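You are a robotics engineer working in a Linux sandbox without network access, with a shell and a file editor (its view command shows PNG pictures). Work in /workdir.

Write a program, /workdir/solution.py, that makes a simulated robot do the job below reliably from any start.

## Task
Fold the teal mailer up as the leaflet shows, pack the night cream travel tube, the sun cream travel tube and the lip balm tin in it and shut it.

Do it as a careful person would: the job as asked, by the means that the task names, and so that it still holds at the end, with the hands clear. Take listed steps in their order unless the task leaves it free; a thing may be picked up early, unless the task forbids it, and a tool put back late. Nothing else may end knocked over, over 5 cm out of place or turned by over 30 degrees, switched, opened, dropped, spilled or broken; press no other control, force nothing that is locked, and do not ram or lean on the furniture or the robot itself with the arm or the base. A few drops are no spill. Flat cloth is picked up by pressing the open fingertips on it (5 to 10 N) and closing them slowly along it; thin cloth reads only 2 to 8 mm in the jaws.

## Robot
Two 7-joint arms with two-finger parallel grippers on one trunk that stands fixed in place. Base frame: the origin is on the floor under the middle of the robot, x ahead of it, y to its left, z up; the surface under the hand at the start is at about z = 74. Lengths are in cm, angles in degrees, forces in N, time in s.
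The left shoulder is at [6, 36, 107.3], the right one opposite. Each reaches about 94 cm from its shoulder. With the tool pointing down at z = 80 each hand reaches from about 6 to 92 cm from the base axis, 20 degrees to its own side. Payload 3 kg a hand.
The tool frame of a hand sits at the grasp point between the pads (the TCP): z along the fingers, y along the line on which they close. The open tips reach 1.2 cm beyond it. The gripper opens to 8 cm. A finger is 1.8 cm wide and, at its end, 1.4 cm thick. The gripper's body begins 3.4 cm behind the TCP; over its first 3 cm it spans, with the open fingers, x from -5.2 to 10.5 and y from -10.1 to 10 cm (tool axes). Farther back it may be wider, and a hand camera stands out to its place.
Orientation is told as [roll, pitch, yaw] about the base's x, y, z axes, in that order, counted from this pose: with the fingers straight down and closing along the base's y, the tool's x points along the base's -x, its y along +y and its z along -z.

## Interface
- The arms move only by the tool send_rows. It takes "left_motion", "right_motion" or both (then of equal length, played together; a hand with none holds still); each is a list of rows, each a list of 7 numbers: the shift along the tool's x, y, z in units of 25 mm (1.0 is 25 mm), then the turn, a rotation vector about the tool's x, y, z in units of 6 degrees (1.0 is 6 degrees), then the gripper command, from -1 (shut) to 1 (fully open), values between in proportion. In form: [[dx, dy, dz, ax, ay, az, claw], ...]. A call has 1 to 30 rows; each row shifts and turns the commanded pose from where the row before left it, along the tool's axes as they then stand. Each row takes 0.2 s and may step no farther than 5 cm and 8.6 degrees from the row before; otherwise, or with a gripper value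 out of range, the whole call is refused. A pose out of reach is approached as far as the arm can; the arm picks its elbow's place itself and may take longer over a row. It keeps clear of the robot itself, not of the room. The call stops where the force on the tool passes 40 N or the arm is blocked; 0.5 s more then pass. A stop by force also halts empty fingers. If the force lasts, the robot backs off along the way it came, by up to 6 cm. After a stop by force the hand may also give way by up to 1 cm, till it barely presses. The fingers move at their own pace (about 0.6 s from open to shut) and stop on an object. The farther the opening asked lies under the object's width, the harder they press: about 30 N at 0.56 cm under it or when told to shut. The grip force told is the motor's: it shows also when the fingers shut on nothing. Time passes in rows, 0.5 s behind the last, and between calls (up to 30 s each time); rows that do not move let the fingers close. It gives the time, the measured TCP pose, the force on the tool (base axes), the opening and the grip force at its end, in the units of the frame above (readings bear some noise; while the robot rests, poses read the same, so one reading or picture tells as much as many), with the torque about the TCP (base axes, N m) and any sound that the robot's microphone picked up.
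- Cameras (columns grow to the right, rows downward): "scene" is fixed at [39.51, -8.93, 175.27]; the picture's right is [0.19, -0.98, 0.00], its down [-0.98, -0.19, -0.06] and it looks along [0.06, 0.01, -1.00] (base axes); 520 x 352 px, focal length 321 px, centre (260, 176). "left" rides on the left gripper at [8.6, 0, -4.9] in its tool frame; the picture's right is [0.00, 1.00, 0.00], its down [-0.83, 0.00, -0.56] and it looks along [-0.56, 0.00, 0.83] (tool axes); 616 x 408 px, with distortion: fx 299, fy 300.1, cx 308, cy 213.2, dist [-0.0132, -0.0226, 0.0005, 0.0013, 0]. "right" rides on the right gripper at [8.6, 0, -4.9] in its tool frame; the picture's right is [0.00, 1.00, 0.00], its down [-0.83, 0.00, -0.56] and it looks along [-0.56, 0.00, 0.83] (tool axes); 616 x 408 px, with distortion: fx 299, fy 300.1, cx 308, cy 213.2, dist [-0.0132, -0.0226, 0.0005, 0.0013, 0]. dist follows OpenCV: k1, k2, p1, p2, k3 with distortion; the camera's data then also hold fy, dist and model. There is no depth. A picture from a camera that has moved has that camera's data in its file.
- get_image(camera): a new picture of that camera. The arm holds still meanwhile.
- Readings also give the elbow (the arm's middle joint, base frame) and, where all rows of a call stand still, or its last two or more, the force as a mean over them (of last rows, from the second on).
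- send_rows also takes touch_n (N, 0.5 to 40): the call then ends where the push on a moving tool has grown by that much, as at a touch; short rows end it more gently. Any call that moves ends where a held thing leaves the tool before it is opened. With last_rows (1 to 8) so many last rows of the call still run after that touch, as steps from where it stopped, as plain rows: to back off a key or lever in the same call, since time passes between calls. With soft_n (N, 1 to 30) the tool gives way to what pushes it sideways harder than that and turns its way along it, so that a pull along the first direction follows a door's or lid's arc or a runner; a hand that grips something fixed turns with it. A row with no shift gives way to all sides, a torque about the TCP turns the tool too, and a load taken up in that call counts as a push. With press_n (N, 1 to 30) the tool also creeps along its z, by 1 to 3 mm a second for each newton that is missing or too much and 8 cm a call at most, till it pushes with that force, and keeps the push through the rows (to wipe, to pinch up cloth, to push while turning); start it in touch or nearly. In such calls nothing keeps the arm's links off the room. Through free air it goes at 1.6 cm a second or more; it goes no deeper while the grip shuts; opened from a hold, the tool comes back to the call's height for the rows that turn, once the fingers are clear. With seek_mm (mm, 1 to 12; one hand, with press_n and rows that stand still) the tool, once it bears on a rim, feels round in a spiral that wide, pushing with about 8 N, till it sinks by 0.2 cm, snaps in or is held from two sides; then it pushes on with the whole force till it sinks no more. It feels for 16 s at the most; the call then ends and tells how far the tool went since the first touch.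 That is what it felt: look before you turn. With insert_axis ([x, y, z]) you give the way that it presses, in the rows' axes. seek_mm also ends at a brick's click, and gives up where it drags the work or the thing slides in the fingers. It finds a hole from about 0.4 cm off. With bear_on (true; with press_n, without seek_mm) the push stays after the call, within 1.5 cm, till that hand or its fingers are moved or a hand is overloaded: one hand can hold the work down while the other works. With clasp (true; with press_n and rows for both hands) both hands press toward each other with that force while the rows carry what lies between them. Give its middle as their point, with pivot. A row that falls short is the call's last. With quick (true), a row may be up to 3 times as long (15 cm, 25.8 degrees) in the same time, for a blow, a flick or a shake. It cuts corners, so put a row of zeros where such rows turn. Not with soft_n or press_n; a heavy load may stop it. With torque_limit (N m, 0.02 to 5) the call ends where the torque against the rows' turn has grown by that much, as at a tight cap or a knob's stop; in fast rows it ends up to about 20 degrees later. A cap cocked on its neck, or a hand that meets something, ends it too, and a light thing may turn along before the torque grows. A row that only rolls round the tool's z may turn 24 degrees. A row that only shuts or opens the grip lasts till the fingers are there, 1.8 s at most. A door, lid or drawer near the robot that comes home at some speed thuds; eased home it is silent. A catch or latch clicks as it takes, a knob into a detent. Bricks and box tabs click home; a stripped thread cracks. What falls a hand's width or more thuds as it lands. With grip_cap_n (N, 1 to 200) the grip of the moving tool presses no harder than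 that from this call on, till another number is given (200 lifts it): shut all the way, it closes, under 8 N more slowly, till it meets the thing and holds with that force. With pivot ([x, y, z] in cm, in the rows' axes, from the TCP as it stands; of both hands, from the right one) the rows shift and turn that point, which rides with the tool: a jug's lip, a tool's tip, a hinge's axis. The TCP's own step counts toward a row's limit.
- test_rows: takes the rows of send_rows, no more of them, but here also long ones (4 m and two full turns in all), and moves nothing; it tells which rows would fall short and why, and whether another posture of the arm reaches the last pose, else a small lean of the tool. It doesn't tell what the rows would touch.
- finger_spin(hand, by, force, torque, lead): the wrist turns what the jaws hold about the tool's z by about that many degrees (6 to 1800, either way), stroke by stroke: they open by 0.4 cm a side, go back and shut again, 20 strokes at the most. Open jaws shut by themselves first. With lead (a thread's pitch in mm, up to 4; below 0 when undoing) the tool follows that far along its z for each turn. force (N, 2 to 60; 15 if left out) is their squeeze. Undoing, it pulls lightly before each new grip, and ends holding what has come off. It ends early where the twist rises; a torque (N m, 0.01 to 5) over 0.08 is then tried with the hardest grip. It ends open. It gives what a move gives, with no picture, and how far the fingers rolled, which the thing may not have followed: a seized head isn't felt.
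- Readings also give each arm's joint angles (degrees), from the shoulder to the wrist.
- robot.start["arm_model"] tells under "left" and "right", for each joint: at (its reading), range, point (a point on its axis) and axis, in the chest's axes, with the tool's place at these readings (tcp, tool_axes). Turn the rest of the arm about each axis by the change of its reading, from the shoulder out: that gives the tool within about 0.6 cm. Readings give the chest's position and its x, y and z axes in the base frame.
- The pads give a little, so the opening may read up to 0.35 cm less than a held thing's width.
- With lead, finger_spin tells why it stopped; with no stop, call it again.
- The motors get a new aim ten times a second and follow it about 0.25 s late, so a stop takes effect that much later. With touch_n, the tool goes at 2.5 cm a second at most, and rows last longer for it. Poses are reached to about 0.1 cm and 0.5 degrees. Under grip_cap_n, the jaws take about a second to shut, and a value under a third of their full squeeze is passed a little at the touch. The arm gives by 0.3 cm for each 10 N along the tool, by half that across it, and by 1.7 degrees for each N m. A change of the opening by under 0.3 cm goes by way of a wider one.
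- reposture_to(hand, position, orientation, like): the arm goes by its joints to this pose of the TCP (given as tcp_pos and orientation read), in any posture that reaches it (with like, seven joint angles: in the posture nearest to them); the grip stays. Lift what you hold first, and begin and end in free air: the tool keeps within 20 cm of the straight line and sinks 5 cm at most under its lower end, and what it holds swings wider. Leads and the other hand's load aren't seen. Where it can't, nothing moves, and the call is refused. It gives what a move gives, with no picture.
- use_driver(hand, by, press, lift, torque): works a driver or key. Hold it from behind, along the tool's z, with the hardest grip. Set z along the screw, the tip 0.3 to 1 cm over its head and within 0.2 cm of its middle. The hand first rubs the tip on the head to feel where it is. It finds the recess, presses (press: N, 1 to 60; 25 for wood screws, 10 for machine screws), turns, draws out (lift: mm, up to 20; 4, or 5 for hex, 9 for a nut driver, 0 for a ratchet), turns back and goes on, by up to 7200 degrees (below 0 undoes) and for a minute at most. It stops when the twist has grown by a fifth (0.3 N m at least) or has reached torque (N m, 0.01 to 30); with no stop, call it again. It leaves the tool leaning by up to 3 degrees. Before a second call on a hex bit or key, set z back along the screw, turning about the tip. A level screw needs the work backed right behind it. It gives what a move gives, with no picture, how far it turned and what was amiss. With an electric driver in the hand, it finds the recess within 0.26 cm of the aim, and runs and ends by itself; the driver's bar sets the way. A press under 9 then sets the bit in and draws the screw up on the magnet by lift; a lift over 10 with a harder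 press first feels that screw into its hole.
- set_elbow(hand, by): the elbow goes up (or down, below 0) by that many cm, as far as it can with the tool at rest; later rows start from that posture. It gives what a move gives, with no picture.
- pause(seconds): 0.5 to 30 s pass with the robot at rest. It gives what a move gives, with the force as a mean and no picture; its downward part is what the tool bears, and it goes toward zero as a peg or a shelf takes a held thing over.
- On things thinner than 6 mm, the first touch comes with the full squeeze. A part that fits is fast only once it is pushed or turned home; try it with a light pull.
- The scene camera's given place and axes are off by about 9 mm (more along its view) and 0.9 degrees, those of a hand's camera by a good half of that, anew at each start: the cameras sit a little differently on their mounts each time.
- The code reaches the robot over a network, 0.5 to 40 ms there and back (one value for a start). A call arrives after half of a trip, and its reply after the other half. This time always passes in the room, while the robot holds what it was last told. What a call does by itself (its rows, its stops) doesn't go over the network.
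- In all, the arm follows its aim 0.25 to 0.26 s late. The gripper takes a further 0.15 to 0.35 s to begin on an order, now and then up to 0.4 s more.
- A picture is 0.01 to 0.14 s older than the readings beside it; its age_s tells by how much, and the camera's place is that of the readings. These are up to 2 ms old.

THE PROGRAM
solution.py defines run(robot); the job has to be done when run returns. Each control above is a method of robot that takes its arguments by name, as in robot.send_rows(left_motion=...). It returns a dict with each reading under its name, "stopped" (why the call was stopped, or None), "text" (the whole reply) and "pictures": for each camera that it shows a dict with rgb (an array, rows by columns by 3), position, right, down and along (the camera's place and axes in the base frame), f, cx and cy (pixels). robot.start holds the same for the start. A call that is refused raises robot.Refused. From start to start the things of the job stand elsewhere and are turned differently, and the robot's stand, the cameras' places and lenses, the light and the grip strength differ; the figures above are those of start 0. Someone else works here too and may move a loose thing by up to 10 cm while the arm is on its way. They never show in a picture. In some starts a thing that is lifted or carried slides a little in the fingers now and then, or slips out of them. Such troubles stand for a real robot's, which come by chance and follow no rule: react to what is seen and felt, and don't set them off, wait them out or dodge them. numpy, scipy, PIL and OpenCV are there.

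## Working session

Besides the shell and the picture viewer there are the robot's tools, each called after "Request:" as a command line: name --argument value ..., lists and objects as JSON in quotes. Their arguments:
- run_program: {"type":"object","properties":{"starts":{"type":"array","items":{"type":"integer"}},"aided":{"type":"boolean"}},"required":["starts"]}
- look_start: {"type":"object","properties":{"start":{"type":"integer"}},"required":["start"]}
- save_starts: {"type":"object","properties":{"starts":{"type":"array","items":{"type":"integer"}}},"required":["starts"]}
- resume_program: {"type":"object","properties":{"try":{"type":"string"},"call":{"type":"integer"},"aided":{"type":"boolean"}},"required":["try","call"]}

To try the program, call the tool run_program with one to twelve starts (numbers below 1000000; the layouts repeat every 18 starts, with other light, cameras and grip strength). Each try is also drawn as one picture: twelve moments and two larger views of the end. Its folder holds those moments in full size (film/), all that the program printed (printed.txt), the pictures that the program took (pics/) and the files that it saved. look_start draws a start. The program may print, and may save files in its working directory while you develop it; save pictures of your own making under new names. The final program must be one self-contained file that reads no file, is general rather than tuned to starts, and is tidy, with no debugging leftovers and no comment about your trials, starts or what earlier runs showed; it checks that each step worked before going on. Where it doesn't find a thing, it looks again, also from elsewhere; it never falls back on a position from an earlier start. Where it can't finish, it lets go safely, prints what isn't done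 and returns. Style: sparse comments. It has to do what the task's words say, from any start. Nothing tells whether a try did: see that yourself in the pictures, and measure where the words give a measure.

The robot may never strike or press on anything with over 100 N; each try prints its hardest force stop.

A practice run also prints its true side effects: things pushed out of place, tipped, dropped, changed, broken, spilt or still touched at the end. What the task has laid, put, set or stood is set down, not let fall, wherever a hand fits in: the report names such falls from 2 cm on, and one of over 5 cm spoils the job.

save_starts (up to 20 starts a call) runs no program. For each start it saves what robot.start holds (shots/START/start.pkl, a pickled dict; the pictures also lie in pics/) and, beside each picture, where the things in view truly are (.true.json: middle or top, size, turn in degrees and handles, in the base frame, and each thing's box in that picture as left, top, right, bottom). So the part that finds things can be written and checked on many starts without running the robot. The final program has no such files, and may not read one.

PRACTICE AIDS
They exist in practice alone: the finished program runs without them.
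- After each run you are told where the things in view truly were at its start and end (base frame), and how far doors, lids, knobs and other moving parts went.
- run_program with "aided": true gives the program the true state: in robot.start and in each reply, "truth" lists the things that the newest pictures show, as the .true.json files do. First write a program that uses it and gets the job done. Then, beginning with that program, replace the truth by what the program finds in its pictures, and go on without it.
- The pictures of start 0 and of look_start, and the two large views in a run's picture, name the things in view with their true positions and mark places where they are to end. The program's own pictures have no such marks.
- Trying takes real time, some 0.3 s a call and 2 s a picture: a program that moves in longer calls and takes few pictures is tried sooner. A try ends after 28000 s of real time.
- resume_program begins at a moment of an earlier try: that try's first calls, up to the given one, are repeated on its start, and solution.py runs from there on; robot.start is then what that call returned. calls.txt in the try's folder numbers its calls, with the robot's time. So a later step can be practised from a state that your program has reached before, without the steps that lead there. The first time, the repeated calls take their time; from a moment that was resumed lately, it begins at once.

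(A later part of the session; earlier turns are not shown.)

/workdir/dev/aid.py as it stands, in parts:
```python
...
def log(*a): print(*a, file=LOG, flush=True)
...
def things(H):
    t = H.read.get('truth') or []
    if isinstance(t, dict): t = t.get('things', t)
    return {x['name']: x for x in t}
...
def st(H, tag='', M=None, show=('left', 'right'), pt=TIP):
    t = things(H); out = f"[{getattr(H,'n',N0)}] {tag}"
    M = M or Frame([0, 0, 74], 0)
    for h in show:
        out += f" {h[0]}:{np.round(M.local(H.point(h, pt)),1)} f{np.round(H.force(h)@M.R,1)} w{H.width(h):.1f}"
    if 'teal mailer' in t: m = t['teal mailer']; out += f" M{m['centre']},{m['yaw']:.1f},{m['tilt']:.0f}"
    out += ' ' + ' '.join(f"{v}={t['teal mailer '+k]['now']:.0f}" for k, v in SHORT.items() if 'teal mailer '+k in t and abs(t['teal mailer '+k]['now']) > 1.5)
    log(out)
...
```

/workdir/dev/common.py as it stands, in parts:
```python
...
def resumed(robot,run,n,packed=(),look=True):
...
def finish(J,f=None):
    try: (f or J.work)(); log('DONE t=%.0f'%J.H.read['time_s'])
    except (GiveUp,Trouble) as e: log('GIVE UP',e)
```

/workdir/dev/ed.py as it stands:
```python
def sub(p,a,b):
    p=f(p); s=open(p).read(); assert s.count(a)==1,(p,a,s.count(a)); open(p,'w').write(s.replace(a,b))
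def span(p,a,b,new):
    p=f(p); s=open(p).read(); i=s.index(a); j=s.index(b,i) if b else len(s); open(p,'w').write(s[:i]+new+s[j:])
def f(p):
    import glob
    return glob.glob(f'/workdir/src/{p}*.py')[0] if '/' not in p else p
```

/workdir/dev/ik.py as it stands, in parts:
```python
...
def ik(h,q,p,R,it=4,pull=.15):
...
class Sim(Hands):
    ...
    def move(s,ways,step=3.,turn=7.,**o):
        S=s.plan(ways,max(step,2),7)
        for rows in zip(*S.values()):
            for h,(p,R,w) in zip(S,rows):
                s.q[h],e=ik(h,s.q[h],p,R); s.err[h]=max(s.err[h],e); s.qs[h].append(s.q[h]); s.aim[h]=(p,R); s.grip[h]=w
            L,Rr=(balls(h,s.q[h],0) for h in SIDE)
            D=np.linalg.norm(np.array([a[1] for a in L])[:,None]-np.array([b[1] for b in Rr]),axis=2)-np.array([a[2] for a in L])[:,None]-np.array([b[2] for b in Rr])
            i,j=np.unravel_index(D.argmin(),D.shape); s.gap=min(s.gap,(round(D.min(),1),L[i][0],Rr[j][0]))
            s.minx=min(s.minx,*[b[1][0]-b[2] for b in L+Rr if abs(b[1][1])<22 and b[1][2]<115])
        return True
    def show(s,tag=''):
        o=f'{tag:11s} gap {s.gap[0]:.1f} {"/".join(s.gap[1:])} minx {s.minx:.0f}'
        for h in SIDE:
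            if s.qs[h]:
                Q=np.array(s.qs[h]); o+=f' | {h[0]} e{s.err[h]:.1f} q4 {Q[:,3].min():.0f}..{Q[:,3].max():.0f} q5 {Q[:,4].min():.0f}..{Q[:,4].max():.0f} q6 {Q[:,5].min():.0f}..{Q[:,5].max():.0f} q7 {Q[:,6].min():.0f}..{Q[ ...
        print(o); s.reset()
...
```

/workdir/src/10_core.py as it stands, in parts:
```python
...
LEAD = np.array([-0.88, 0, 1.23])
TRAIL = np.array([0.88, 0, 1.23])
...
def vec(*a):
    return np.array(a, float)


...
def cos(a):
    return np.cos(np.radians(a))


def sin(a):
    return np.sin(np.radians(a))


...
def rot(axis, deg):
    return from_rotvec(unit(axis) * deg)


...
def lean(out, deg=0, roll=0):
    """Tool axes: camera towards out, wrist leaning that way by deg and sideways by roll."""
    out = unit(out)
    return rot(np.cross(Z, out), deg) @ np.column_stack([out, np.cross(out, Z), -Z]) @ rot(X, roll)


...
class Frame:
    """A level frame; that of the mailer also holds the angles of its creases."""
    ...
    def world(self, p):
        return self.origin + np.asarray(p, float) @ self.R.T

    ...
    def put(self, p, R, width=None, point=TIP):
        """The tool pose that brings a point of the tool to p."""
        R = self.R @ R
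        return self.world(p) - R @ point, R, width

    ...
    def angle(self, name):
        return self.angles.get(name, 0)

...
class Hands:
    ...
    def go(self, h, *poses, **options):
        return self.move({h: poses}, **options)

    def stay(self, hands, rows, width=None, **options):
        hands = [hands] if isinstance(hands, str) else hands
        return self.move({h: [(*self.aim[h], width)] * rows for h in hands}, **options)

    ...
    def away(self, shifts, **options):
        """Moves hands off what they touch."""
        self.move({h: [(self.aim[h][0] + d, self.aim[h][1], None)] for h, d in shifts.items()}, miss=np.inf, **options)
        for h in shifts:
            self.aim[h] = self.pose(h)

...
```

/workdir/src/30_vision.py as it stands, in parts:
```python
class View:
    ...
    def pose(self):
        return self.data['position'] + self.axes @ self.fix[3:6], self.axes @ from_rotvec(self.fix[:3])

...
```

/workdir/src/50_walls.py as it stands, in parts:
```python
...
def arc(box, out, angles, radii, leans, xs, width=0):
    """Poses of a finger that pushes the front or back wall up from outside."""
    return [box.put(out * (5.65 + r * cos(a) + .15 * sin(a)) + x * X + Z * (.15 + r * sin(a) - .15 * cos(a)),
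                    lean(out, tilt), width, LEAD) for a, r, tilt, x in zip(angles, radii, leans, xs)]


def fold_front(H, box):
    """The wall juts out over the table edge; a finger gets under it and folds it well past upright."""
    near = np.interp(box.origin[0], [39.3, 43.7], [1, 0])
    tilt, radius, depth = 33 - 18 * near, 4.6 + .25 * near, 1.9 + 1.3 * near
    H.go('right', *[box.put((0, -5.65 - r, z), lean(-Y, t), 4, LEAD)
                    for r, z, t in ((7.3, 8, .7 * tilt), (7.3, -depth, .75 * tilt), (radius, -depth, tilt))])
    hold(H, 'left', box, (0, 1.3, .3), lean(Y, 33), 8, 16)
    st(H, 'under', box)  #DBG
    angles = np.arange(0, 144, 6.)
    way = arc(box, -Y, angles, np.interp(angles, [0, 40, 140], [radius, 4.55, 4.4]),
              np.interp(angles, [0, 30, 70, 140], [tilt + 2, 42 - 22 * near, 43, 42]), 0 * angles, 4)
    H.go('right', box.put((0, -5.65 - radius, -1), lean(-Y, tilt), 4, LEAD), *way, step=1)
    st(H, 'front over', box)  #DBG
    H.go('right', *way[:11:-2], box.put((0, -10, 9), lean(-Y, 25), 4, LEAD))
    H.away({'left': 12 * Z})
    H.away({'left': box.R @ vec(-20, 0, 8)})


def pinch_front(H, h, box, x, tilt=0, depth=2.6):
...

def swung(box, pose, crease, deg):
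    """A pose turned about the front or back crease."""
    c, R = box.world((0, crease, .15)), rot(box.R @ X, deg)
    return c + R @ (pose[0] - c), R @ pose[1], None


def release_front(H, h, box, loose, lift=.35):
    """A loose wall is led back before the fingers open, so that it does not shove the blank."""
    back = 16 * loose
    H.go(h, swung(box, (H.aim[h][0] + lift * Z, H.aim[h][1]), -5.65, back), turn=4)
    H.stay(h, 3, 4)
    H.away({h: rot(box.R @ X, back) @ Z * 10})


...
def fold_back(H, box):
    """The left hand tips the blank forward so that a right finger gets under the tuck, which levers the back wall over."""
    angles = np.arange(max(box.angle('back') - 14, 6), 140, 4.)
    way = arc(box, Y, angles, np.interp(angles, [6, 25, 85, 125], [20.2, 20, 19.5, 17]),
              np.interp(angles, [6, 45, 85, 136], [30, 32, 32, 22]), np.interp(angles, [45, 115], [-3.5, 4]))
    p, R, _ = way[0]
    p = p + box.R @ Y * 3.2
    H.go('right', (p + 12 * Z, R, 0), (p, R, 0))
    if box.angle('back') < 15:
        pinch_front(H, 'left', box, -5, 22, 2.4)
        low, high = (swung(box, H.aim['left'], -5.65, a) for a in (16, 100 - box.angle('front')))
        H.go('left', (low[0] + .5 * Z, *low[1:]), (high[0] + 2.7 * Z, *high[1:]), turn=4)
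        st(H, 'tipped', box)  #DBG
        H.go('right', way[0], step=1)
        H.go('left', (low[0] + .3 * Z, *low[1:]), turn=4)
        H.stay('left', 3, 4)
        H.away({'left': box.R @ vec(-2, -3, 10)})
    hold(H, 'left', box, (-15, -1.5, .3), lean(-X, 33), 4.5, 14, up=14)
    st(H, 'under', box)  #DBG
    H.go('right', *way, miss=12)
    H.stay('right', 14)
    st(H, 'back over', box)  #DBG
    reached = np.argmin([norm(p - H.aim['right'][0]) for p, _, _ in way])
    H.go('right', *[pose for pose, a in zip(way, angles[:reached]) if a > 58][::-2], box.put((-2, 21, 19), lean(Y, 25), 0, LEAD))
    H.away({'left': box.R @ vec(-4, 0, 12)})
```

```bash
cd /workdir; dev/L 057 '*' '==|!!|GIVE|DONE|survey|stopped|SHORT|look|tipped|under|over' 230
```

```text
## 057_start0 155 318.8 s get_image
survey z 74.01 vision 74.15 edge 30.625 0.0 0.982707509881423
[18] survey [52.9 2.1] -128.2 fit0.98 mis0.000 err[-0. 0.1] -0.2
== clearing the sun cream tube away t=31
[30] look [52.9 2.1] -128.3 fit1.00 mis0.006 err[-0. 0.1] -0.3
== clearing the night cream tube away t=54
[42] look [52.9 2.1] -128.3 fit1.00 mis0.006 err[-0. 0.1] -0.3
== the front wall t=74
== pushing the blank to the table edge t=74
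[59] look [39.1 -0.3] -92.6 fit1.00 mis0.003 err[0. 0.2] 0.4
 (60) right SHORT(row 19: the arm would meet the robot's body; short by 1.3 cm and 2.0 degrees) | q [42,-24,-27,146,-13,57,-66] [-84,-36,162,145,52,-3,33]
[62] under l:[0.1 0.4 0.7] f[-3.5 -4.3 15.4] w8.0 r:[-0.1 -12.7 -3.4] f[0.6 -0.1 -0.4] w4.0 M[39.1, -0.5, 74.1],-93.0,0 
[63] front over l:[0.1 0.7 0.8] f[0.7 2.3 14.8] w8.0 r:[-0. -3.2 2.9] f[-0.7 -1.2 4.6] w4.0 M[39.4, -0.5, 74.1],-93.0,0 F=132
[69] look [39.4 -0.4] -92.6 fit0.99 mis0.003 err[-0. 0.1] 0.4 F=67/nan
== the back wall t=130
== moving the mailer t=130
[79] look [44.4 2.] -154.6 fit0.99 mis0.004 err[0. 0.1] 0.4 F=70/67
[84] tipped l:[-5. -7.2 5.5] f[0.5 -0.1 -0.1] w0.3 r:[-3.4 29.7 1.7] f[0.3 0.5 0.4] w0.0 M[44.4, 2.1, 76.3],-154.0,5 F=55
[90] under l:[-14.1 -1.4 0.7] f[2.2 -2.1 13.6] w4.5 r:[-3.5 26.5 1.7] f[1.1 -0.2 -0.1] w0.0 M[44.5, 2.1, 74.2],-155.0,0 F=67
[93] back over l:[-14.1 -1.4 0.7] f[2. -1.4 11.6] w4.5 r:[4.1 -6.1 11.3] f[-0.9 0.1 -0.9] w0.0 M[44.5, 2.1, 74.2],-155.0,0 F=67
[98] look [44.6 2.2] -154.5 fit0.99 mis0.004 err[0.1 0.1] 0.5 B=0/-0 F=69/67 L=-0/0
== the back wall t=192
[103] tipped l:[-5. -7.2 5.4] f[0.6 0.1 1.] w0.3 r:[-3.4 29.7 1.5] f[0.8 -0.4 0.6] w0.0 M[44.5, 2.1, 76.2],-155.0,5 F=54
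[109] under l:[-14.3 -1.5 0.7] f[2.5 -2.7 13.2] w4.5 r:[-3.4 26.5 1.6] f[-1.6 0.3 -0.6] w0.0 M[44.6, 2.1, 74.2],-155.0,0 F=67
[112] back over l:[-14.4 -1.5 0.7] f[1.4 -1.1 14.2] w4.5 r:[4. -6.1 11.4] f[-0.3 0. 0.3] w0.0 M[44.6, 2.1, 74.2],-155.0,0 F=67
[117] look [44.6 2.2] -154.5 fit0.99 mis0.004 err[0. 0.1] 0.5 B=-0/-0 F=69/67 L=0/0
== the back wall t=234
[122] tipped l:[-5. -7.1 5.5] f[0.1 -0. 0.] w0.3 r:[-3.5 29.6 1.6] f[-0.2 0.4 0.5] w0.0 M[44.8, 2.1, 76.3],-154.0,5 F=55
[128] under l:[-14.3 -1.5 0.7] f[1.4 -1.2 13.4] w4.4 r:[-3.4 26.5 1.6] f[0.2 -0.3 1.1] w0.0 M[44.9, 2.2, 74.2],-154.0,0 F=67
[131] back over l:[-14.3 -1.5 0.7] f[2.3 -2. 13.9] w4.5 r:[4.1 -6.1 11.4] f[0.9 -0.2 -0.7] w0.0 M[44.9, 2.2, 74.2],-154.0,0 F=67
[136] look [44.9 2.3] -154.0 fit0.98 mis0.004 err[0. 0.1] -0.0 B=-0/-0 F=70/67 L=0/0
== the back wall t=276
[141] tipped l:[-4.9 -7.1 5.5] f[1. 0.3 -0.3] w0.3 r:[-3.3 29.7 1.5] f[0.8 -0.2 0.1] w0.0 M[45.1, 2.2, 76.2],-154.0,5 F=56
[147] under l:[-14.3 -1.5 0.7] f[2.3 -3.8 14.6] w4.5 r:[-3.4 26.5 1.5] f[0.1 -0.3 0.7] w0.0 M[45.1, 2.3, 74.2],-154.0,0 F=67
[150] back over l:[-14.3 -1.5 0.7] f[1.9 -1.9 15.4] w4.5 r:[4. -6. 11.4] f[-0.1 -0. 0.3] w0.0 M[45.1, 2.3, 74.2],-154.0,0 F=67
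[155] look [45.1 2.4] -153.8 fit0.99 mis0.004 err[0. 0.1] 0.2 B=-0/-0 F=70/67 L=0/0
GIVE UP the back wall did not succeed
## 057_start5 202 403.1 s get_image
survey z 74.01 vision 74.06 edge 45.375 0.0 0.9822361546499477
[18] survey [70.3 3.3] 89.6 fit0.98 mis0.000 err[-0.1 0.1] 0.6
== clearing the night cream tube away t=32
[30] look [70.3 3.3] 89.5 fit0.99 mis0.002 err[-0.1 0.1] 0.5
== clearing the sun cream tube away t=54
[42] look [70.3 3.3] 89.6 fit1.00 mis0.002 err[-0.1 0.1] 0.6
== clearing the lip balm tin away t=74
[54] look [70.3 3.3] 89.5 fit1.00 mis0.002 err[-0.1 0.1] 0.5
== the front wall t=95
== pushing the blank to the table edge t=95
[70] look [68.3 -1.] 29.3 fit1.00 mis0.007 err[-0.1 0.1] 0.3
== pushing the blank to the table edge t=123
[87] look [57.5 -1.3] -30.5 fit0.99 mis0.003 err[-0.1 0.1] 0.5
== pushing the blank to the table edge t=152
[104] look [54.4 -0.1] -90.0 fit1.00 mis0.003 err[-0.1 0.1] -0.0
[107] under l:[0. 0.7 0.7] f[-3.1 -5.3 16.9] w8.0 r:[-0.1 -10.9 -2.4] f[-0.2 0.4 0.5] w4.0 M[54.5, -0.2, 74.1],-90.0,0 
[108] front over l:[0.1 1. 0.8] f[-1. -0.1 14.] w8.0 r:[-0.1 -2.9 2.9] f[-1.1 -2.1 3.8] w4.0 M[54.7, -0.3, 74.1],-90.0,0 F=134
[115] look [54.5 -0.2] -90.1 fit0.98 mis0.003 err[-0.2 0.] -0.1 F=69/68
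== the back wall t=211
== moving the mailer t=211
 (122) right SHORT(row 4: the arm would meet the other arm; short by 0.7 cm and 0.0 degrees) | ARMS gap 0.0 blk l6 | q [-19,-14,30,137,8,55,-84] [61,36,-14,99,-8,53,30]
[125] look [54.9 2.] -155.1 fit0.99 mis0.004 err[-0.1 0.] -0.1 F=69/68
[130] tipped l:[-5.2 -7.4 5.5] f[-0.7 0.8 -0.1] w0.3 r:[-3.5 29.8 1.7] f[0.2 -0.2 -1.1] w0.0 M[54.9, 2.2, 76.3],-155.0,5 F=54
[136] under l:[-14.3 -1.4 0.7] f[3.4 -1.2 14.3] w4.5 r:[-3.4 26.6 1.7] f[-0. -0.3 0.6] w0.0 M[55.0, 2.2, 74.2],-155.0,0 F=68
[139] back over l:[-14.3 -1.4 0.7] f[3.9 -0.9 14.2] w4.5 r:[4. -6. 11.5] f[0.2 -0.1 0.2] w0.0 M[55.0, 2.2, 74.2],-155.0,0 F=68
[144] look [55. 2.3] -155.2 fit0.98 mis0.004 err[-0. 0.1] -0.2 B=-0/-0 F=69/68 L=0/0
== the back wall t=273
[149] tipped l:[-5. -7.3 5.4] f[-1.4 0.6 -1.3] w0.3 r:[-3.5 29.6 1.6] f[-0.9 0.1 -0.3] w0.0 M[55.1, 2.3, 76.1],-155.0,4 F=55
[155] under l:[-14.1 -1.3 0.7] f[2.8 -3.9 12.6] w4.5 r:[-3.6 26.4 1.6] f[0.5 0.6 -0.4] w0.0 M[55.3, 2.4, 74.2],-155.0,0 F=68
[158] back over l:[-14.1 -1.3 0.7] f[2.3 -2.7 13.5] w4.5 r:[4. -6.2 11.5] f[-0.5 0. 0.] w0.0 M[55.3, 2.4, 74.2],-155.0,0 F=68
[163] look [55.2 2.5] -155.1 fit0.99 mis0.004 err[-0.1 0.1] -0.1 B=-0/-0 F=69/68 L=0/0
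== the back wall t=316
[168] tipped l:[-5. -7.2 5.4] f[-0.2 0.1 -0.8] w0.3 r:[-3.6 29.6 1.5] f[-0.5 0.1 0.5] w0.0 M[55.6, 2.6, 76.3],-155.0,5 F=54
[174] under l:[-14.4 -1.4 0.7] f[4.2 -2.2 15.6] w4.5 r:[-3.5 26.3 1.4] f[-0.7 0.1 0.4] w0.0 M[55.6, 2.4, 74.2],-155.0,0 F=68
[177] back over l:[-14.5 -1.3 0.7] f[4. -0.7 14.3] w4.5 r:[4.1 -6.2 11.3] f[0.2 0. 0.] w0.0 M[55.6, 2.4, 74.2],-155.0,0 F=68
[183] look [55.5 2.5] -154.8 fit0.98 mis0.004 err[-0.1 0.1] 0.2 B=-1/-0 F=70/68 L=1/0
== the back wall t=360
[188] tipped l:[-5.1 -7.3 5.4] f[-0.5 -0.1 -1.5] w0.3 r:[-3.2 29.4 1.2] f[-0.3 -0.5 -0.4] w0.0 M[55.6, 2.7, 76.3],-154.0,5 F=55
[194] under l:[-14.5 -1.4 0.7] f[2.4 -2.9 12.5] w4.5 r:[-3.2 26.3 1.5] f[0. 0. 0.6] w0.0 M[55.7, 2.7, 74.2],-155.0,0 F=68
[197] back over l:[-14.5 -1.4 0.7] f[1.9 -2.9 11.7] w4.5 r:[4.2 -6.1 11.5] f[0.1 -0. -0.1] w0.0 M[55.7, 2.7, 74.2],-155.0,0 F=68
[202] look [55.6 2.8] -154.5 fit0.98 mis0.004 err[-0.1 0.1] 0.5 B=-0/-0 F=69/68 L=0/0
GIVE UP the back wall did not succeed
```

```bash
cd /workdir && python3 - <<'E'
exec(open('dev/ed.py').read())
span('50',"        pinch_front(H, 'left', box, -5, 22, 2.4)","        H.stay('left', 3, 4)",'''        pinch_front(H, 'left', box, -5, 30, 2.6)
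        low = swung(box, H.aim['left'], -5.65, 92 - box.angle('front'))
        H.go('left', low, *[tipped(box, low, (14.5, 0, 0), Y, a) for a in (7, 15)], turn=4)
        st(H, 'tipped', box)  #DBG
        log('   torque', vec(*H.read['left_ft_torque']) @ box.R, [(k[12:], v['centre']) for k, v in things(H).items() if 'tuck' in k or 'wing' in k])  #DBG
        H.go('right', way[0], step=1)
        H.go('left', tipped(box, low, (14.5, 0, 0), Y, 7), (low[0] + .2 * Z, *low[1:]), turn=4)
        st(H, 'lowered', box)  #DBG
''')
span('50','def swung','def release_front','''def tipped(box, pose, point, axis, deg):
    """A pose turned about a line of the mailer's frame."""
    c, R = box.world(point), rot(box.R @ axis, deg)
    return c + R @ (pose[0] - c), R @ pose[1], None


def swung(box, pose, crease, deg):
    return tipped(box, pose, (0, crease, .15), X, deg)


''')
sub('50','The left hand tips the blank forward so','The left hand tips the blank on its side so')
E
cat > dev/t.py <<'E'
def run(robot):
    J=resumed(robot,'057_start0',79)
    if J.box.angle('front')<50: log('no front'); return
    u=J.until; J.until=lambda w,d,a,t=2:u(w,d,a,2)
    finish(J)
E
dev/b
```

```text
(no output)
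```

Request:
resume_program --try "057_start0" --call 79 --aided true

```text
start 0: the program ran to its end; ended at 236 s after 41 calls; force stops 0; side effects: none; picture: runs/058_start0/film.png
truly, at the start (base frame, cm): teal mailer middle [52.9, 2.0, 74.1], turned -128.0 degrees; night cream travel tube middle [56.4, 23.9, 74.8], turned -63.0 degrees; teal mailer inside top [53.2, 1.7, 74.3], turned -128.0 degrees; sun cream travel tube middle [41.7, -33.9, 74.8], turned -112.0 degrees; lip balm tin middle [53.5, -37.7, 74.9], turned 155.0 degrees; teal mailer right lid wing middle [59.7, -16.4, 74.1], turned to 0.0 degrees (shut 90.0, open 0.0); teal mailer tuck flap middle [72.1, -13.3, 74.1], turned to -0.0 degrees (shut 90.0, open 0.0); teal mailer right back ear middle [52.3, -12.2, 74.1], turned to 0.0 degrees (shut 90.0, open 0.0); teal mailer left wall top middle [62.3, 13.9, 74.1], turned to 0.0 degrees (shut 90.0, open 0.0); teal mailer left outer wall middle [60.4, 11.4, 74.1], turned to -0.0 degrees (shut 90.0, open 0.0); teal mailer left inner wall middle [64.2, 16.2, 74.1], turned to 0.0 degrees (shut 90.0, open 0.0); teal mailer left front ear middle [53.5, 16.1, 74.1], turned to -0.0 degrees (shut 90.0, open 0.0); teal mailer lid middle [65.9, -8.4, 74.1], turned to -0.0 degrees (shut 90.0, open 0.0); teal mailer left back ear middle [66.5, 5.8, 74.1], turned to 0.0 degrees (shut 90.0, open 0.0); teal mailer front wall middle [46.3, 7.2, 74.1], turned to 0.0 degrees (shut 90.0, open 0.0); teal mailer right inner wall middle [41.6, -12.3, 74.1], turned to 0.0 degrees (shut 90.0, open 0.0)
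truly, at the end (base frame, cm): teal mailer middle [43.4, 4.0, 74.2], turned -154.0 degrees; night cream travel tube middle [55.8, 37.1, 74.8], turned -88.0 degrees; teal mailer inside top [43.6, 3.6, 74.3], turned -154.0 degrees; sun cream travel tube middle [45.7, -45.9, 74.8], turned -88.0 degrees; lip balm tin middle [53.5, -37.7, 74.9], turned 155.0 degrees; teal mailer left front ear middle [50.8, 15.0, 76.6], turned to -0.1 degrees (shut 90.0, open 0.0); teal mailer tuck flap middle [54.0, -18.1, 74.2], turned to 0.2 degrees (shut 90.0, open 0.0); teal mailer right lid wing middle [41.5, -15.5, 74.2], turned to 0.6 degrees (shut 90.0, open 0.0); teal mailer front wall middle [40.5, 10.1, 76.6], turned to 66.4 degrees (shut 90.0, open 0.0); teal mailer lid middle [50.6, -11.0, 74.2], turned to 0.2 degrees (shut 90.0, open 0.0); teal mailer left outer wall middle [54.3, 9.2, 74.2], turned to -0.1 degrees (shut 90.0, open 0.0); teal mailer left wall top middle [57.1, 10.6, 74.1], turned to 0.1 degrees (shut 90.0, open 0.0); teal mailer right back ear middle [36.6, -8.4, 74.2], turned to 1.2 degrees (shut 90.0, open 0.0); teal mailer left inner wall middle [59.8, 11.9, 74.2], turned to 0.1 degrees (shut 90.0, open 0.0); teal mailer back wall middle [47.0, -3.6, 74.2], turned to -0.0 degrees (shut 90.0, open 0.0); teal mailer left lid wing middle [59.9, -6.7, 74.2], turned to 0.3 degrees (shut 90.0, open 0.0)
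truly, parts that move: teal mailer right lid wing turns from 90 (shut) to 0 (open) degrees: 0 at the start, 0 to 0.6 on the way, 0.6 at the end; teal mailer tuck flap turns from 90 (shut) to 0 (open) degrees: -0 at the start, -0 to 0.3 on the way, 0.2 at the end; teal mailer right back ear turns from 90 (shut) to 0 (open) degrees: 0 at the start, 0 to 1.2 on the way, 1.2 at the end; teal mailer left wall top turns from 90 (shut) to 0 (open) degrees: 0 at the start, 0 to 0.1 on the way, 0.1 at the end; teal mailer left outer wall turns from 90 (shut) to 0 (open) degrees: -0 at the start, -0.1 to 0.9 on the way, -0.1 at the end; teal mailer left inner wall turns from 90 (shut) to 0 (open) degrees: 0 at the start, 0 to 0.1 on the way, 0.1 at the end; teal mailer left front ear turns from 90 (shut) to 0 (open) degrees: -0 at the start, -0.1 to -0 on the way, -0.1 at the end; teal mailer lid turns from 90 (shut) to 0 (open) degrees: -0 at the start, -0 to 2 on the way, 0.2 at the end
```

```bash
cd /workdir; dev/L 058 '*' . 250
```

```text
## 058_start0 120 236.4 s get_image
[82] look [44.5 2.1] -155.0 fit0.99 mis0.004 err[-0. 0.2] -0.0 F=70/67
== the back wall t=151
[87] tipped l:[-3.7 -6.6 7.7] f[-0.5 0.7 -0.3] w0.3 r:[-3.5 29.8 1.6] f[-0.5 -0.5 -0.1] w0.0 M[44.1, 1.6, 78.0],-155.0,14 F=68
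 torque [-0. -0.14 -0.03] [('tuck flap', [54.4, -20.6, 78.2]), ('left lid wing', [60.1, -9.4, 80.7])]
[89] lowered l:[-5. -6.6 3.] f[-0.1 -1.4 -1.3] w0.3 r:[-3.6 26.7 1.7] f[0.1 1.2 0.] w0.0 M[44.4, 1.9, 74.7],-155.0,4 F=72 B=2 L=2
[93] under l:[-14.3 -1.4 0.7] f[4.1 -3.1 14.2] w4.5 r:[-3.6 26.6 1.7] f[0.3 -0.3 0.2] w0.0 M[43.9, 3.0, 74.2],-154.0,0 F=66
[96] back over l:[-14.3 -1.3 0.7] f[4.5 -3.3 13.5] w4.5 r:[4.1 -6. 11.3] f[0.6 -0.7 -0.6] w0.0 M[43.9, 3.0, 74.2],-154.0,0 F=66
[101] look [43.9 3.1] -154.3 fit0.97 mis0.004 err[0. 0.1] -0.3 B=0/-0 F=70/66 L=-0/0
== the back wall t=194
[106] tipped l:[-3.5 -6.8 7.7] f[-0. 0.2 -0.2] w0.3 r:[-3.6 29.9 1.7] f[-0.9 -0.6 -0.3] w0.0 M[43.4, 2.9, 77.9],-154.0,14 F=69
 torque [0.05 -0.15 0.02] [('tuck flap', [53.9, -19.3, 78.3]), ('left lid wing', [59.5, -8.0, 80.7])]
[108] lowered l:[-4.9 -6.9 3.] f[-0.1 -0.9 0.] w0.3 r:[-3.6 26.7 1.6] f[-0.5 1.5 -0.1] w0.0 M[43.8, 3.2, 74.6],-155.0,4 F=72 B=2 L=2
[112] under l:[-14.3 -1.3 0.7] f[2.8 -1.9 14.3] w4.5 r:[-3.6 26.7 1.6] f[-0.3 -0.4 -0.3] w0.0 M[43.4, 4.0, 74.2],-154.0,0 F=66
[115] back over l:[-14.3 -1.3 0.7] f[2. -1.6 13.3] w4.5 r:[4.1 -5.9 11.3] f[-0.3 1.2 0.] w0.0 M[43.4, 4.0, 74.2],-154.0,0 F=66
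[120] look [43.4 4.1] -154.2 fit0.97 mis0.005 err[-0. 0.1] -0.2 B=0/-0 F=69/66 L=-1/0
GIVE UP the back wall did not succeed
```

```bash
cd /workdir && python3 - <<'E'
exec(open('dev/ed.py').read())
span('50','def arc','def fold_front','''def arc(out, a, r, x=0):
    """The place on the outside of the front or back wall, raised by a, at r from its crease."""
    return out * (5.65 + r * cos(a) + .15 * sin(a)) + x * X + Z * (.15 + r * sin(a) - .15 * cos(a))


''')
span('50',"    angles = np.arange(0, 144, 6.)","    H.go('right', box.put((0, -5.65 - radius, -1)",'''    way = [box.put(arc(-Y, a, np.interp(a, [0, 40, 140], [radius, 4.55, 4.4])),
                   lean(-Y, np.interp(a, [0, 30, 70, 140], [tilt + 2, 42 - 22 * near, 43, 42])), 4, LEAD) for a in range(0, 144, 6)]
''')
span('50',"    angles = np.arange(max(box.angle('back')","    p, R, _ = way[0]",'''    angles = np.arange(max(box.angle('back') - 14, 5.3), 140, 4.)
    way = [box.put(arc(Y, a, np.interp(a, [6, 25, 85, 125], [19.4, 19.8, 19.5, 17]), np.interp(a, [45, 115], [-3.5, 4])),
                   lean(-Y, -np.interp(a, [6, 45, 85, 136], [50, 40, 32, 22])), 0, TRAIL) for a in angles]
''')
sub('50',"p = p + box.R @ Y * 3.2","p = p + box.R @ Y * 3.6")
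sub('50',"box.put((-2, 21, 19), lean(Y, 25), 0, LEAD)","box.put((-2, 21, 19), lean(-Y, -25), 0, TRAIL)")
sub('50',"        H.away({'left': box.R @ vec(-2, -3, 10)})\n","        st(H, 'opened', box)  #DBG\n        H.away({'left': box.R @ vec(-2, -3, 10)})\n        st(H, 'away', box)  #DBG\n")
E
cat > /tmp/t6.py <<'E'
exec(open('/workdir/dev/ik.py').read())
def things(H): return {}
for x in (44.5,55):
    H=Sim(min(max(x-6,46),62),2); H.read={'left_ft_torque':[0,0,0]}; H.width=lambda h:.3; fold_back(H,Frame((x,2,74),-155,{'front':68})); H.show('end')
E
python3 /tmp/t6.py; dev/b
```

```text
Traceback (most recent call last):
  File "/tmp/t6.py", line 4, in <module>
    H=Sim(min(max(x-6,46),62),2); H.read={'left_ft_torque':[0,0,0]}; H.width=lambda h:.3; fold_back(H,Frame((x,2,74),-155,{'front':68})); H.show('end')
                                                                                          ~~~~~~~~~^^^^^^^^^^^^^^^^^^^^^^^^^^^^^^^^^^^^^
  File "<string>", line 83, in fold_back
  File "<string>", line 199, in go
  File "<string>", line 54, in move
TypeError: 'numpy.float64' object is not iterable
```

```bash
cd /workdir && sed -i 's/s.minx=min(s.minx,\*\[/s.minx=min(99,s.minx,*[/' dev/ik.py && python3 /tmp/t6.py
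```

```text
tipped      gap 22.4 body/cam minx 33 | l e0.0 q4 123..146 q5 1..59 q6 27..57 q7 -189..-84 | r e0.0 q4 104..145 q5 2..49 q6 53..75 q7 -69..37
lowered     gap 22.7 body/cam minx 33 | l e0.0 q4 132..139 q5 58..59 q6 32..43 q7 -190..-189 | r e0.0 q4 106..108 q5 50..52 q6 64..66 q7 30..30
opened      gap 22.9 body/cam minx 33 | l e0.0 q4 132..132 q5 58..59 q6 44..44 q7 -190..-190
away        gap 23.8 body/cam minx 40 | l e0.0 q4 133..137 q5 49..56 q6 46..53 q7 -188..-182
under       gap 19.0 body/cam minx 37 | l e0.0 q4 98..129 q5 25..41 q6 57..75 q7 -172..-147
back over   gap 4.5 l5/body minx 26 | r e0.0 q4 107..138 q5 44..52 q6 27..64 q7 30..75
end         gap 4.6 l5/body minx 27 | l e0.0 q4 93..98 q5 23..26 q6 66..77 q7 -151..-148 | r e0.0 q4 126..138 q5 33..48 q6 29..57 q7 49..74
tipped      gap 22.4 body/cam minx 40 | l e0.0 q4 101..140 q5 1..45 q6 34..66 q7 -181..-85 | r e0.0 q4 74..139 q5 2..46 q6 54..83 q7 -70..45
lowered     gap 22.7 body/cam minx 40 | l e0.0 q4 112..122 q5 46..47 q6 38..50 q7 -181..-181 | r e0.0 q4 77..80 q5 46..47 q6 74..76 q7 40..41
opened      gap 22.9 body/cam minx 40 | l e0.0 q4 112..112 q5 47..47 q6 50..51 q7 -182..-181
away        gap 23.8 body/cam minx 47 | l e0.0 q4 114..116 q5 43..46 q6 53..60 q7 -181..-177
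under       gap 19.0 body/cam minx 48 | l e0.0 q4 64..107 q5 22..37 q6 65..89 q7 -168..-145
back over   gap 4.8 l5/body minx 36 | r e0.0 q4 80..121 q5 37..47 q6 36..74 q7 40..76
end         gap 4.8 l5/body minx 37 | l e0.0 q4 50..63 q5 21..22 q6 82..95 q7 -147..-144 | r e0.0 q4 102..121 q5 31..43 q6 37..64 q7 53..74
```

Request:
resume_program --try "057_start0" --call 79 --aided true

```text
start 0: the program ran to its end; ended at 401 s after 94 calls; force stops 0; side effects: none; picture: runs/059_start0/film.png
truly, at the start (base frame, cm): teal mailer middle [52.9, 2.0, 74.1], turned -128.0 degrees; night cream travel tube middle [56.4, 23.9, 74.8], turned -63.0 degrees; teal mailer inside top [53.2, 1.7, 74.3], turned -128.0 degrees; sun cream travel tube middle [41.7, -33.9, 74.8], turned -112.0 degrees; lip balm tin middle [53.5, -37.7, 74.9], turned 155.0 degrees; teal mailer right lid wing middle [59.7, -16.4, 74.1], turned to 0.0 degrees (shut 90.0, open 0.0); teal mailer tuck flap middle [72.1, -13.3, 74.1], turned to -0.0 degrees (shut 90.0, open 0.0); teal mailer right back ear middle [52.3, -12.2, 74.1], turned to 0.0 degrees (shut 90.0, open 0.0); teal mailer left wall top middle [62.3, 13.9, 74.1], turned to 0.0 degrees (shut 90.0, open 0.0); teal mailer left outer wall middle [60.4, 11.4, 74.1], turned to -0.0 degrees (shut 90.0, open 0.0); teal mailer left inner wall middle [64.2, 16.2, 74.1], turned to 0.0 degrees (shut 90.0, open 0.0); teal mailer left front ear middle [53.5, 16.1, 74.1], turned to -0.0 degrees (shut 90.0, open 0.0); teal mailer lid middle [65.9, -8.4, 74.1], turned to -0.0 degrees (shut 90.0, open 0.0); teal mailer left back ear middle [66.5, 5.8, 74.1], turned to 0.0 degrees (shut 90.0, open 0.0); teal mailer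 front wall middle [46.3, 7.2, 74.1], turned to 0.0 degrees (shut 90.0, open 0.0); teal mailer right inner wall middle [41.6, -12.3, 74.1], turned to 0.0 degrees (shut 90.0, open 0.0)
truly, at the end (base frame, cm): teal mailer middle [55.7, 0.3, 74.1], turned -91.0 degrees; night cream travel tube middle [55.8, 37.1, 74.8], turned -88.0 degrees; teal mailer inside top [56.1, 0.3, 74.3], turned -91.0 degrees; sun cream travel tube middle [45.7, -45.9, 74.8], turned -88.0 degrees; lip balm tin middle [53.5, -37.7, 74.9], turned 155.0 degrees; teal mailer left inner wall middle [56.1, 18.5, 74.2], turned to 0.1 degrees (shut 90.0, open 0.0); teal mailer right inner wall middle [55.3, -17.9, 74.2], turned to 0.6 degrees (shut 90.0, open 0.0); teal mailer left front ear middle [50.9, 9.9, 77.7], turned to 78.4 degrees (shut 90.0, open 0.0); teal mailer right lid wing middle [67.2, -9.2, 81.9], turned to 57.1 degrees (shut 90.0, open 0.0); teal mailer right front ear middle [50.5, -9.0, 77.7], turned to 78.8 degrees (shut 90.0, open 0.0); teal mailer left lid wing middle [67.8, 9.6, 81.9], turned to 49.1 degrees (shut 90.0, open 0.0); teal mailer left wall top middle [56.1, 15.5, 74.2], turned to 0.2 degrees (shut 90.0, open 0.0); teal mailer right wall top middle [55.4, -14.9, 74.2], turned to 0.5 degrees (shut 90.0, open 0.0); teal mailer left back ear middle [63.3, 10.6, 77.0], turned to 54.9 degrees (shut 90.0, open 0.0); teal mailer left outer wall middle [56.0, 12.4, 74.2], turned to 0.3 degrees (shut 90.0, open 0.0); teal mailer right outer wall middle [55.5, -11.8, 74.2], turned to 0.0 degrees (shut 90.0, open 0.0)
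truly, parts that move: teal mailer right lid wing turns from 90 (shut) to 0 (open) degrees: 0 at the start, 0 to 59.9 on the way, 57.1 at the end; teal mailer tuck flap turns from 90 (shut) to 0 (open) degrees: -0 at the start, -100.8 to 1.7 on the way, -55.6 at the end; teal mailer right back ear turns from 90 (shut) to 0 (open) degrees: 0 at the start, -5.5 to 0.3 on the way, 0 at the end; teal mailer left wall top turns from 90 (shut) to 0 (open) degrees: 0 at the start, 0 to 0.5 on the way, 0.2 at the end; teal mailer left outer wall turns from 90 (shut) to 0 (open) degrees: -0 at the start, -0.1 to 0.7 on the way, 0.3 at the end; teal mailer left inner wall turns from 90 (shut) to 0 (open) degrees: 0 at the start, 0 to 0.3 on the way, 0.1 at the end; teal mailer left front ear turns from 90 (shut) to 0 (open) degrees: -0 at the start, -0.1 to 155.3 on the way, 78.4 at the end; teal mailer lid turns from 90 (shut) to 0 (open) degrees: -0 at the start, -0 to 55.7 on the way, 43.4 at the end
```

```bash
cd /workdir; dev/L 059 '*' . 250
```

```text
## 059_start0 173 400.6 s get_image
[82] look [44.5 2.] -155.0 fit0.99 mis0.004 err[-0. 0.1] 0.0 F=70/67
== the back wall t=151
[87] tipped l:[-3.7 -6.7 7.7] f[-0.2 0.7 -0.4] w0.3 r:[-3.5 29.3 1.2] f[0.2 -0.2 0.5] w0.0 M[44.0, 1.7, 77.9],-155.0,15 F=69
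 torque [0.01 -0.12 0.03] [('tuck flap', [54.4, -20.5, 78.6]), ('left lid wing', [60.0, -9.2, 81.0])]
[89] lowered l:[-5.1 -6.7 3.] f[0.5 -0.3 -0.5] w0.3 r:[-3.5 25.6 1.2] f[-0.6 1.1 0.2] w0.0 M[44.5, 2.0, 74.6],-155.0,4 F=72 B=2 L=2
[90] opened l:[-5.1 -6.6 3.] f[-0.2 0.3 -0.3] w4.0 r:[-3.5 25.6 1.2] f[0.4 -1. -0.3] w0.0 M[44.5, 2.0, 74.5],-155.0,4 F=67 B=2 L=2
[91] away l:[-7. -9.6 12.9] f[-0.2 0.8 0.1] w4.0 r:[-3.5 25.6 1.2] f[-0.4 0.1 -1.4] w0.0 M[44.5, 2.1, 74.5],-155.0,4 F=67 B=2 L=2
[93] under l:[-14.3 -1.5 0.7] f[1.5 -3. 13.1] w4.5 r:[-3.5 25.6 1.2] f[-0.9 0.6 -1.2] w0.0 M[44.3, 2.4, 74.2],-155.0,0 F=66 B=5 L=4
[96] back over l:[-14.3 -1.4 0.7] f[1.3 -1.5 12.8] w4.5 r:[4. -5.8 11.4] f[-0.3 0.9 -0.7] w0.0 M[44.3, 2.4, 74.2],-155.0,0 F=66 L=7
[101] look [44.3 2.5] -155.0 fit0.95 mis0.005 err[0. 0.1] -0.0 B=70/71 F=69/66 L=3/1
== the left ears t=200
== moving the mailer t=200
[105] dragged r:[0.1 -5.6 2.7] f[-1. -1.2 4.1] w0.3 M[57.5, 2.3, 74.2],-90.0,0 F=21 B=136 L=55 T=-101 rbe=-3
[111] look [58.3 2.] -89.3 fit0.89 mis0.052 err[0. 0.2] -0.3 B=80/nan F=41/nan L=34/34
== moving the mailer t=220
[115] dragged r:[-0.3 -5.4 3.3] f[-1.2 0.9 14.8] w0.7 M[56.5, 0.2, 74.2],-90.0,0 F=58 B=77 L=34
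[121] look [56. 0.3] -90.7 fit0.88 mis0.091 err[0.1 0.2] 0.3 B=76/nan F=56/nan L=35/nan
[124] look [55.9 0.2] -90.6 fit0.84 mis0.068 err[0. 0.1] 0.4 B=76/nan F=57/nan L=34/34
[127] look [55.9 0.2] -90.7 fit0.82 mis0.048 err[-0. 0.1] 0.3 B=77/nan F=57/nan L=33/34
[131] hold r:[5.4 -5.3 3.8] f[-0.5 1.5 10.4] w0.3 M[56.3, 0.0, 74.1],-91.0,0 F=89 B=75 L=33 T=-56
[133] back ear l:[-8.7 2.4 9.2] f[-0.6 -0.2 -0.8] w2.6 M[56.3, -0.2, 74.1],-91.0,0 F=89 B=60 L=25 lbe=70 lw=49
[135] front ear l:[-11.9 -2.5 10.1] f[-0. 0.4 -0.4] w0.0 M[56.2, -0.1, 74.1],-91.0,0 F=89 B=60 lfe=79 lbe=70 lw=49
[142] look [55.9 0.] -91.0 fit0.84 mis0.035 err[-0. 0.1] 0.0 lbe=75/70 lfe=83/79 F=57/nan B=57/nan
== the right ears t=314
[146] hold l:[-5.4 -5.4 3.4] f[1.9 0.1 12.] w0.2 M[56.1, 0.0, 74.2],-91.0,0 F=89 B=64 L=26 lfe=78 lbe=70 lw=49
[149] back ear r:[8.8 2.4 9.2] f[-0.2 0.1 0.4] w2.6 M[56.1, 0.1, 74.2],-91.0,0 F=90 lfe=78 lbe=55 rw=57
[151] front ear r:[11.9 -2.5 9.9] f[-0.6 -0. 0.1] w0.0 M[56.1, 0.1, 74.1],-91.0,0 F=90 lfe=78 rfe=79 lbe=55
[159] look [55.8 0.2] -91.1 fit0.74 mis0.032 err[0. 0.2] -0.1 rbe=-18/nan rfe=89/79 F=57/nan B=44/nan
== the right ears t=362
[163] hold l:[-5.4 -5.5 3.7] f[0.2 1.8 9.6] w0.3 M[56.1, 0.2, 74.1],-92.0,0 F=89 B=20 L=43 lfe=78 rfe=79 lbe=55 lw=49
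[166] back ear r:[8.8 2.4 9.] f[0.6 0.1 -0.1] w2.6 M[56.0, 0.3, 74.2],-92.0,0 F=89 lfe=78 rfe=79 lbe=55 rw=57
[173] look [55.7 0.4] -91.3 fit0.75 mis0.032 err[0. 0.1] -0.3 rbe=-17/nan rfe=89/79 F=57/nan B=46/nan
GIVE UP the right ears did not succeed
```

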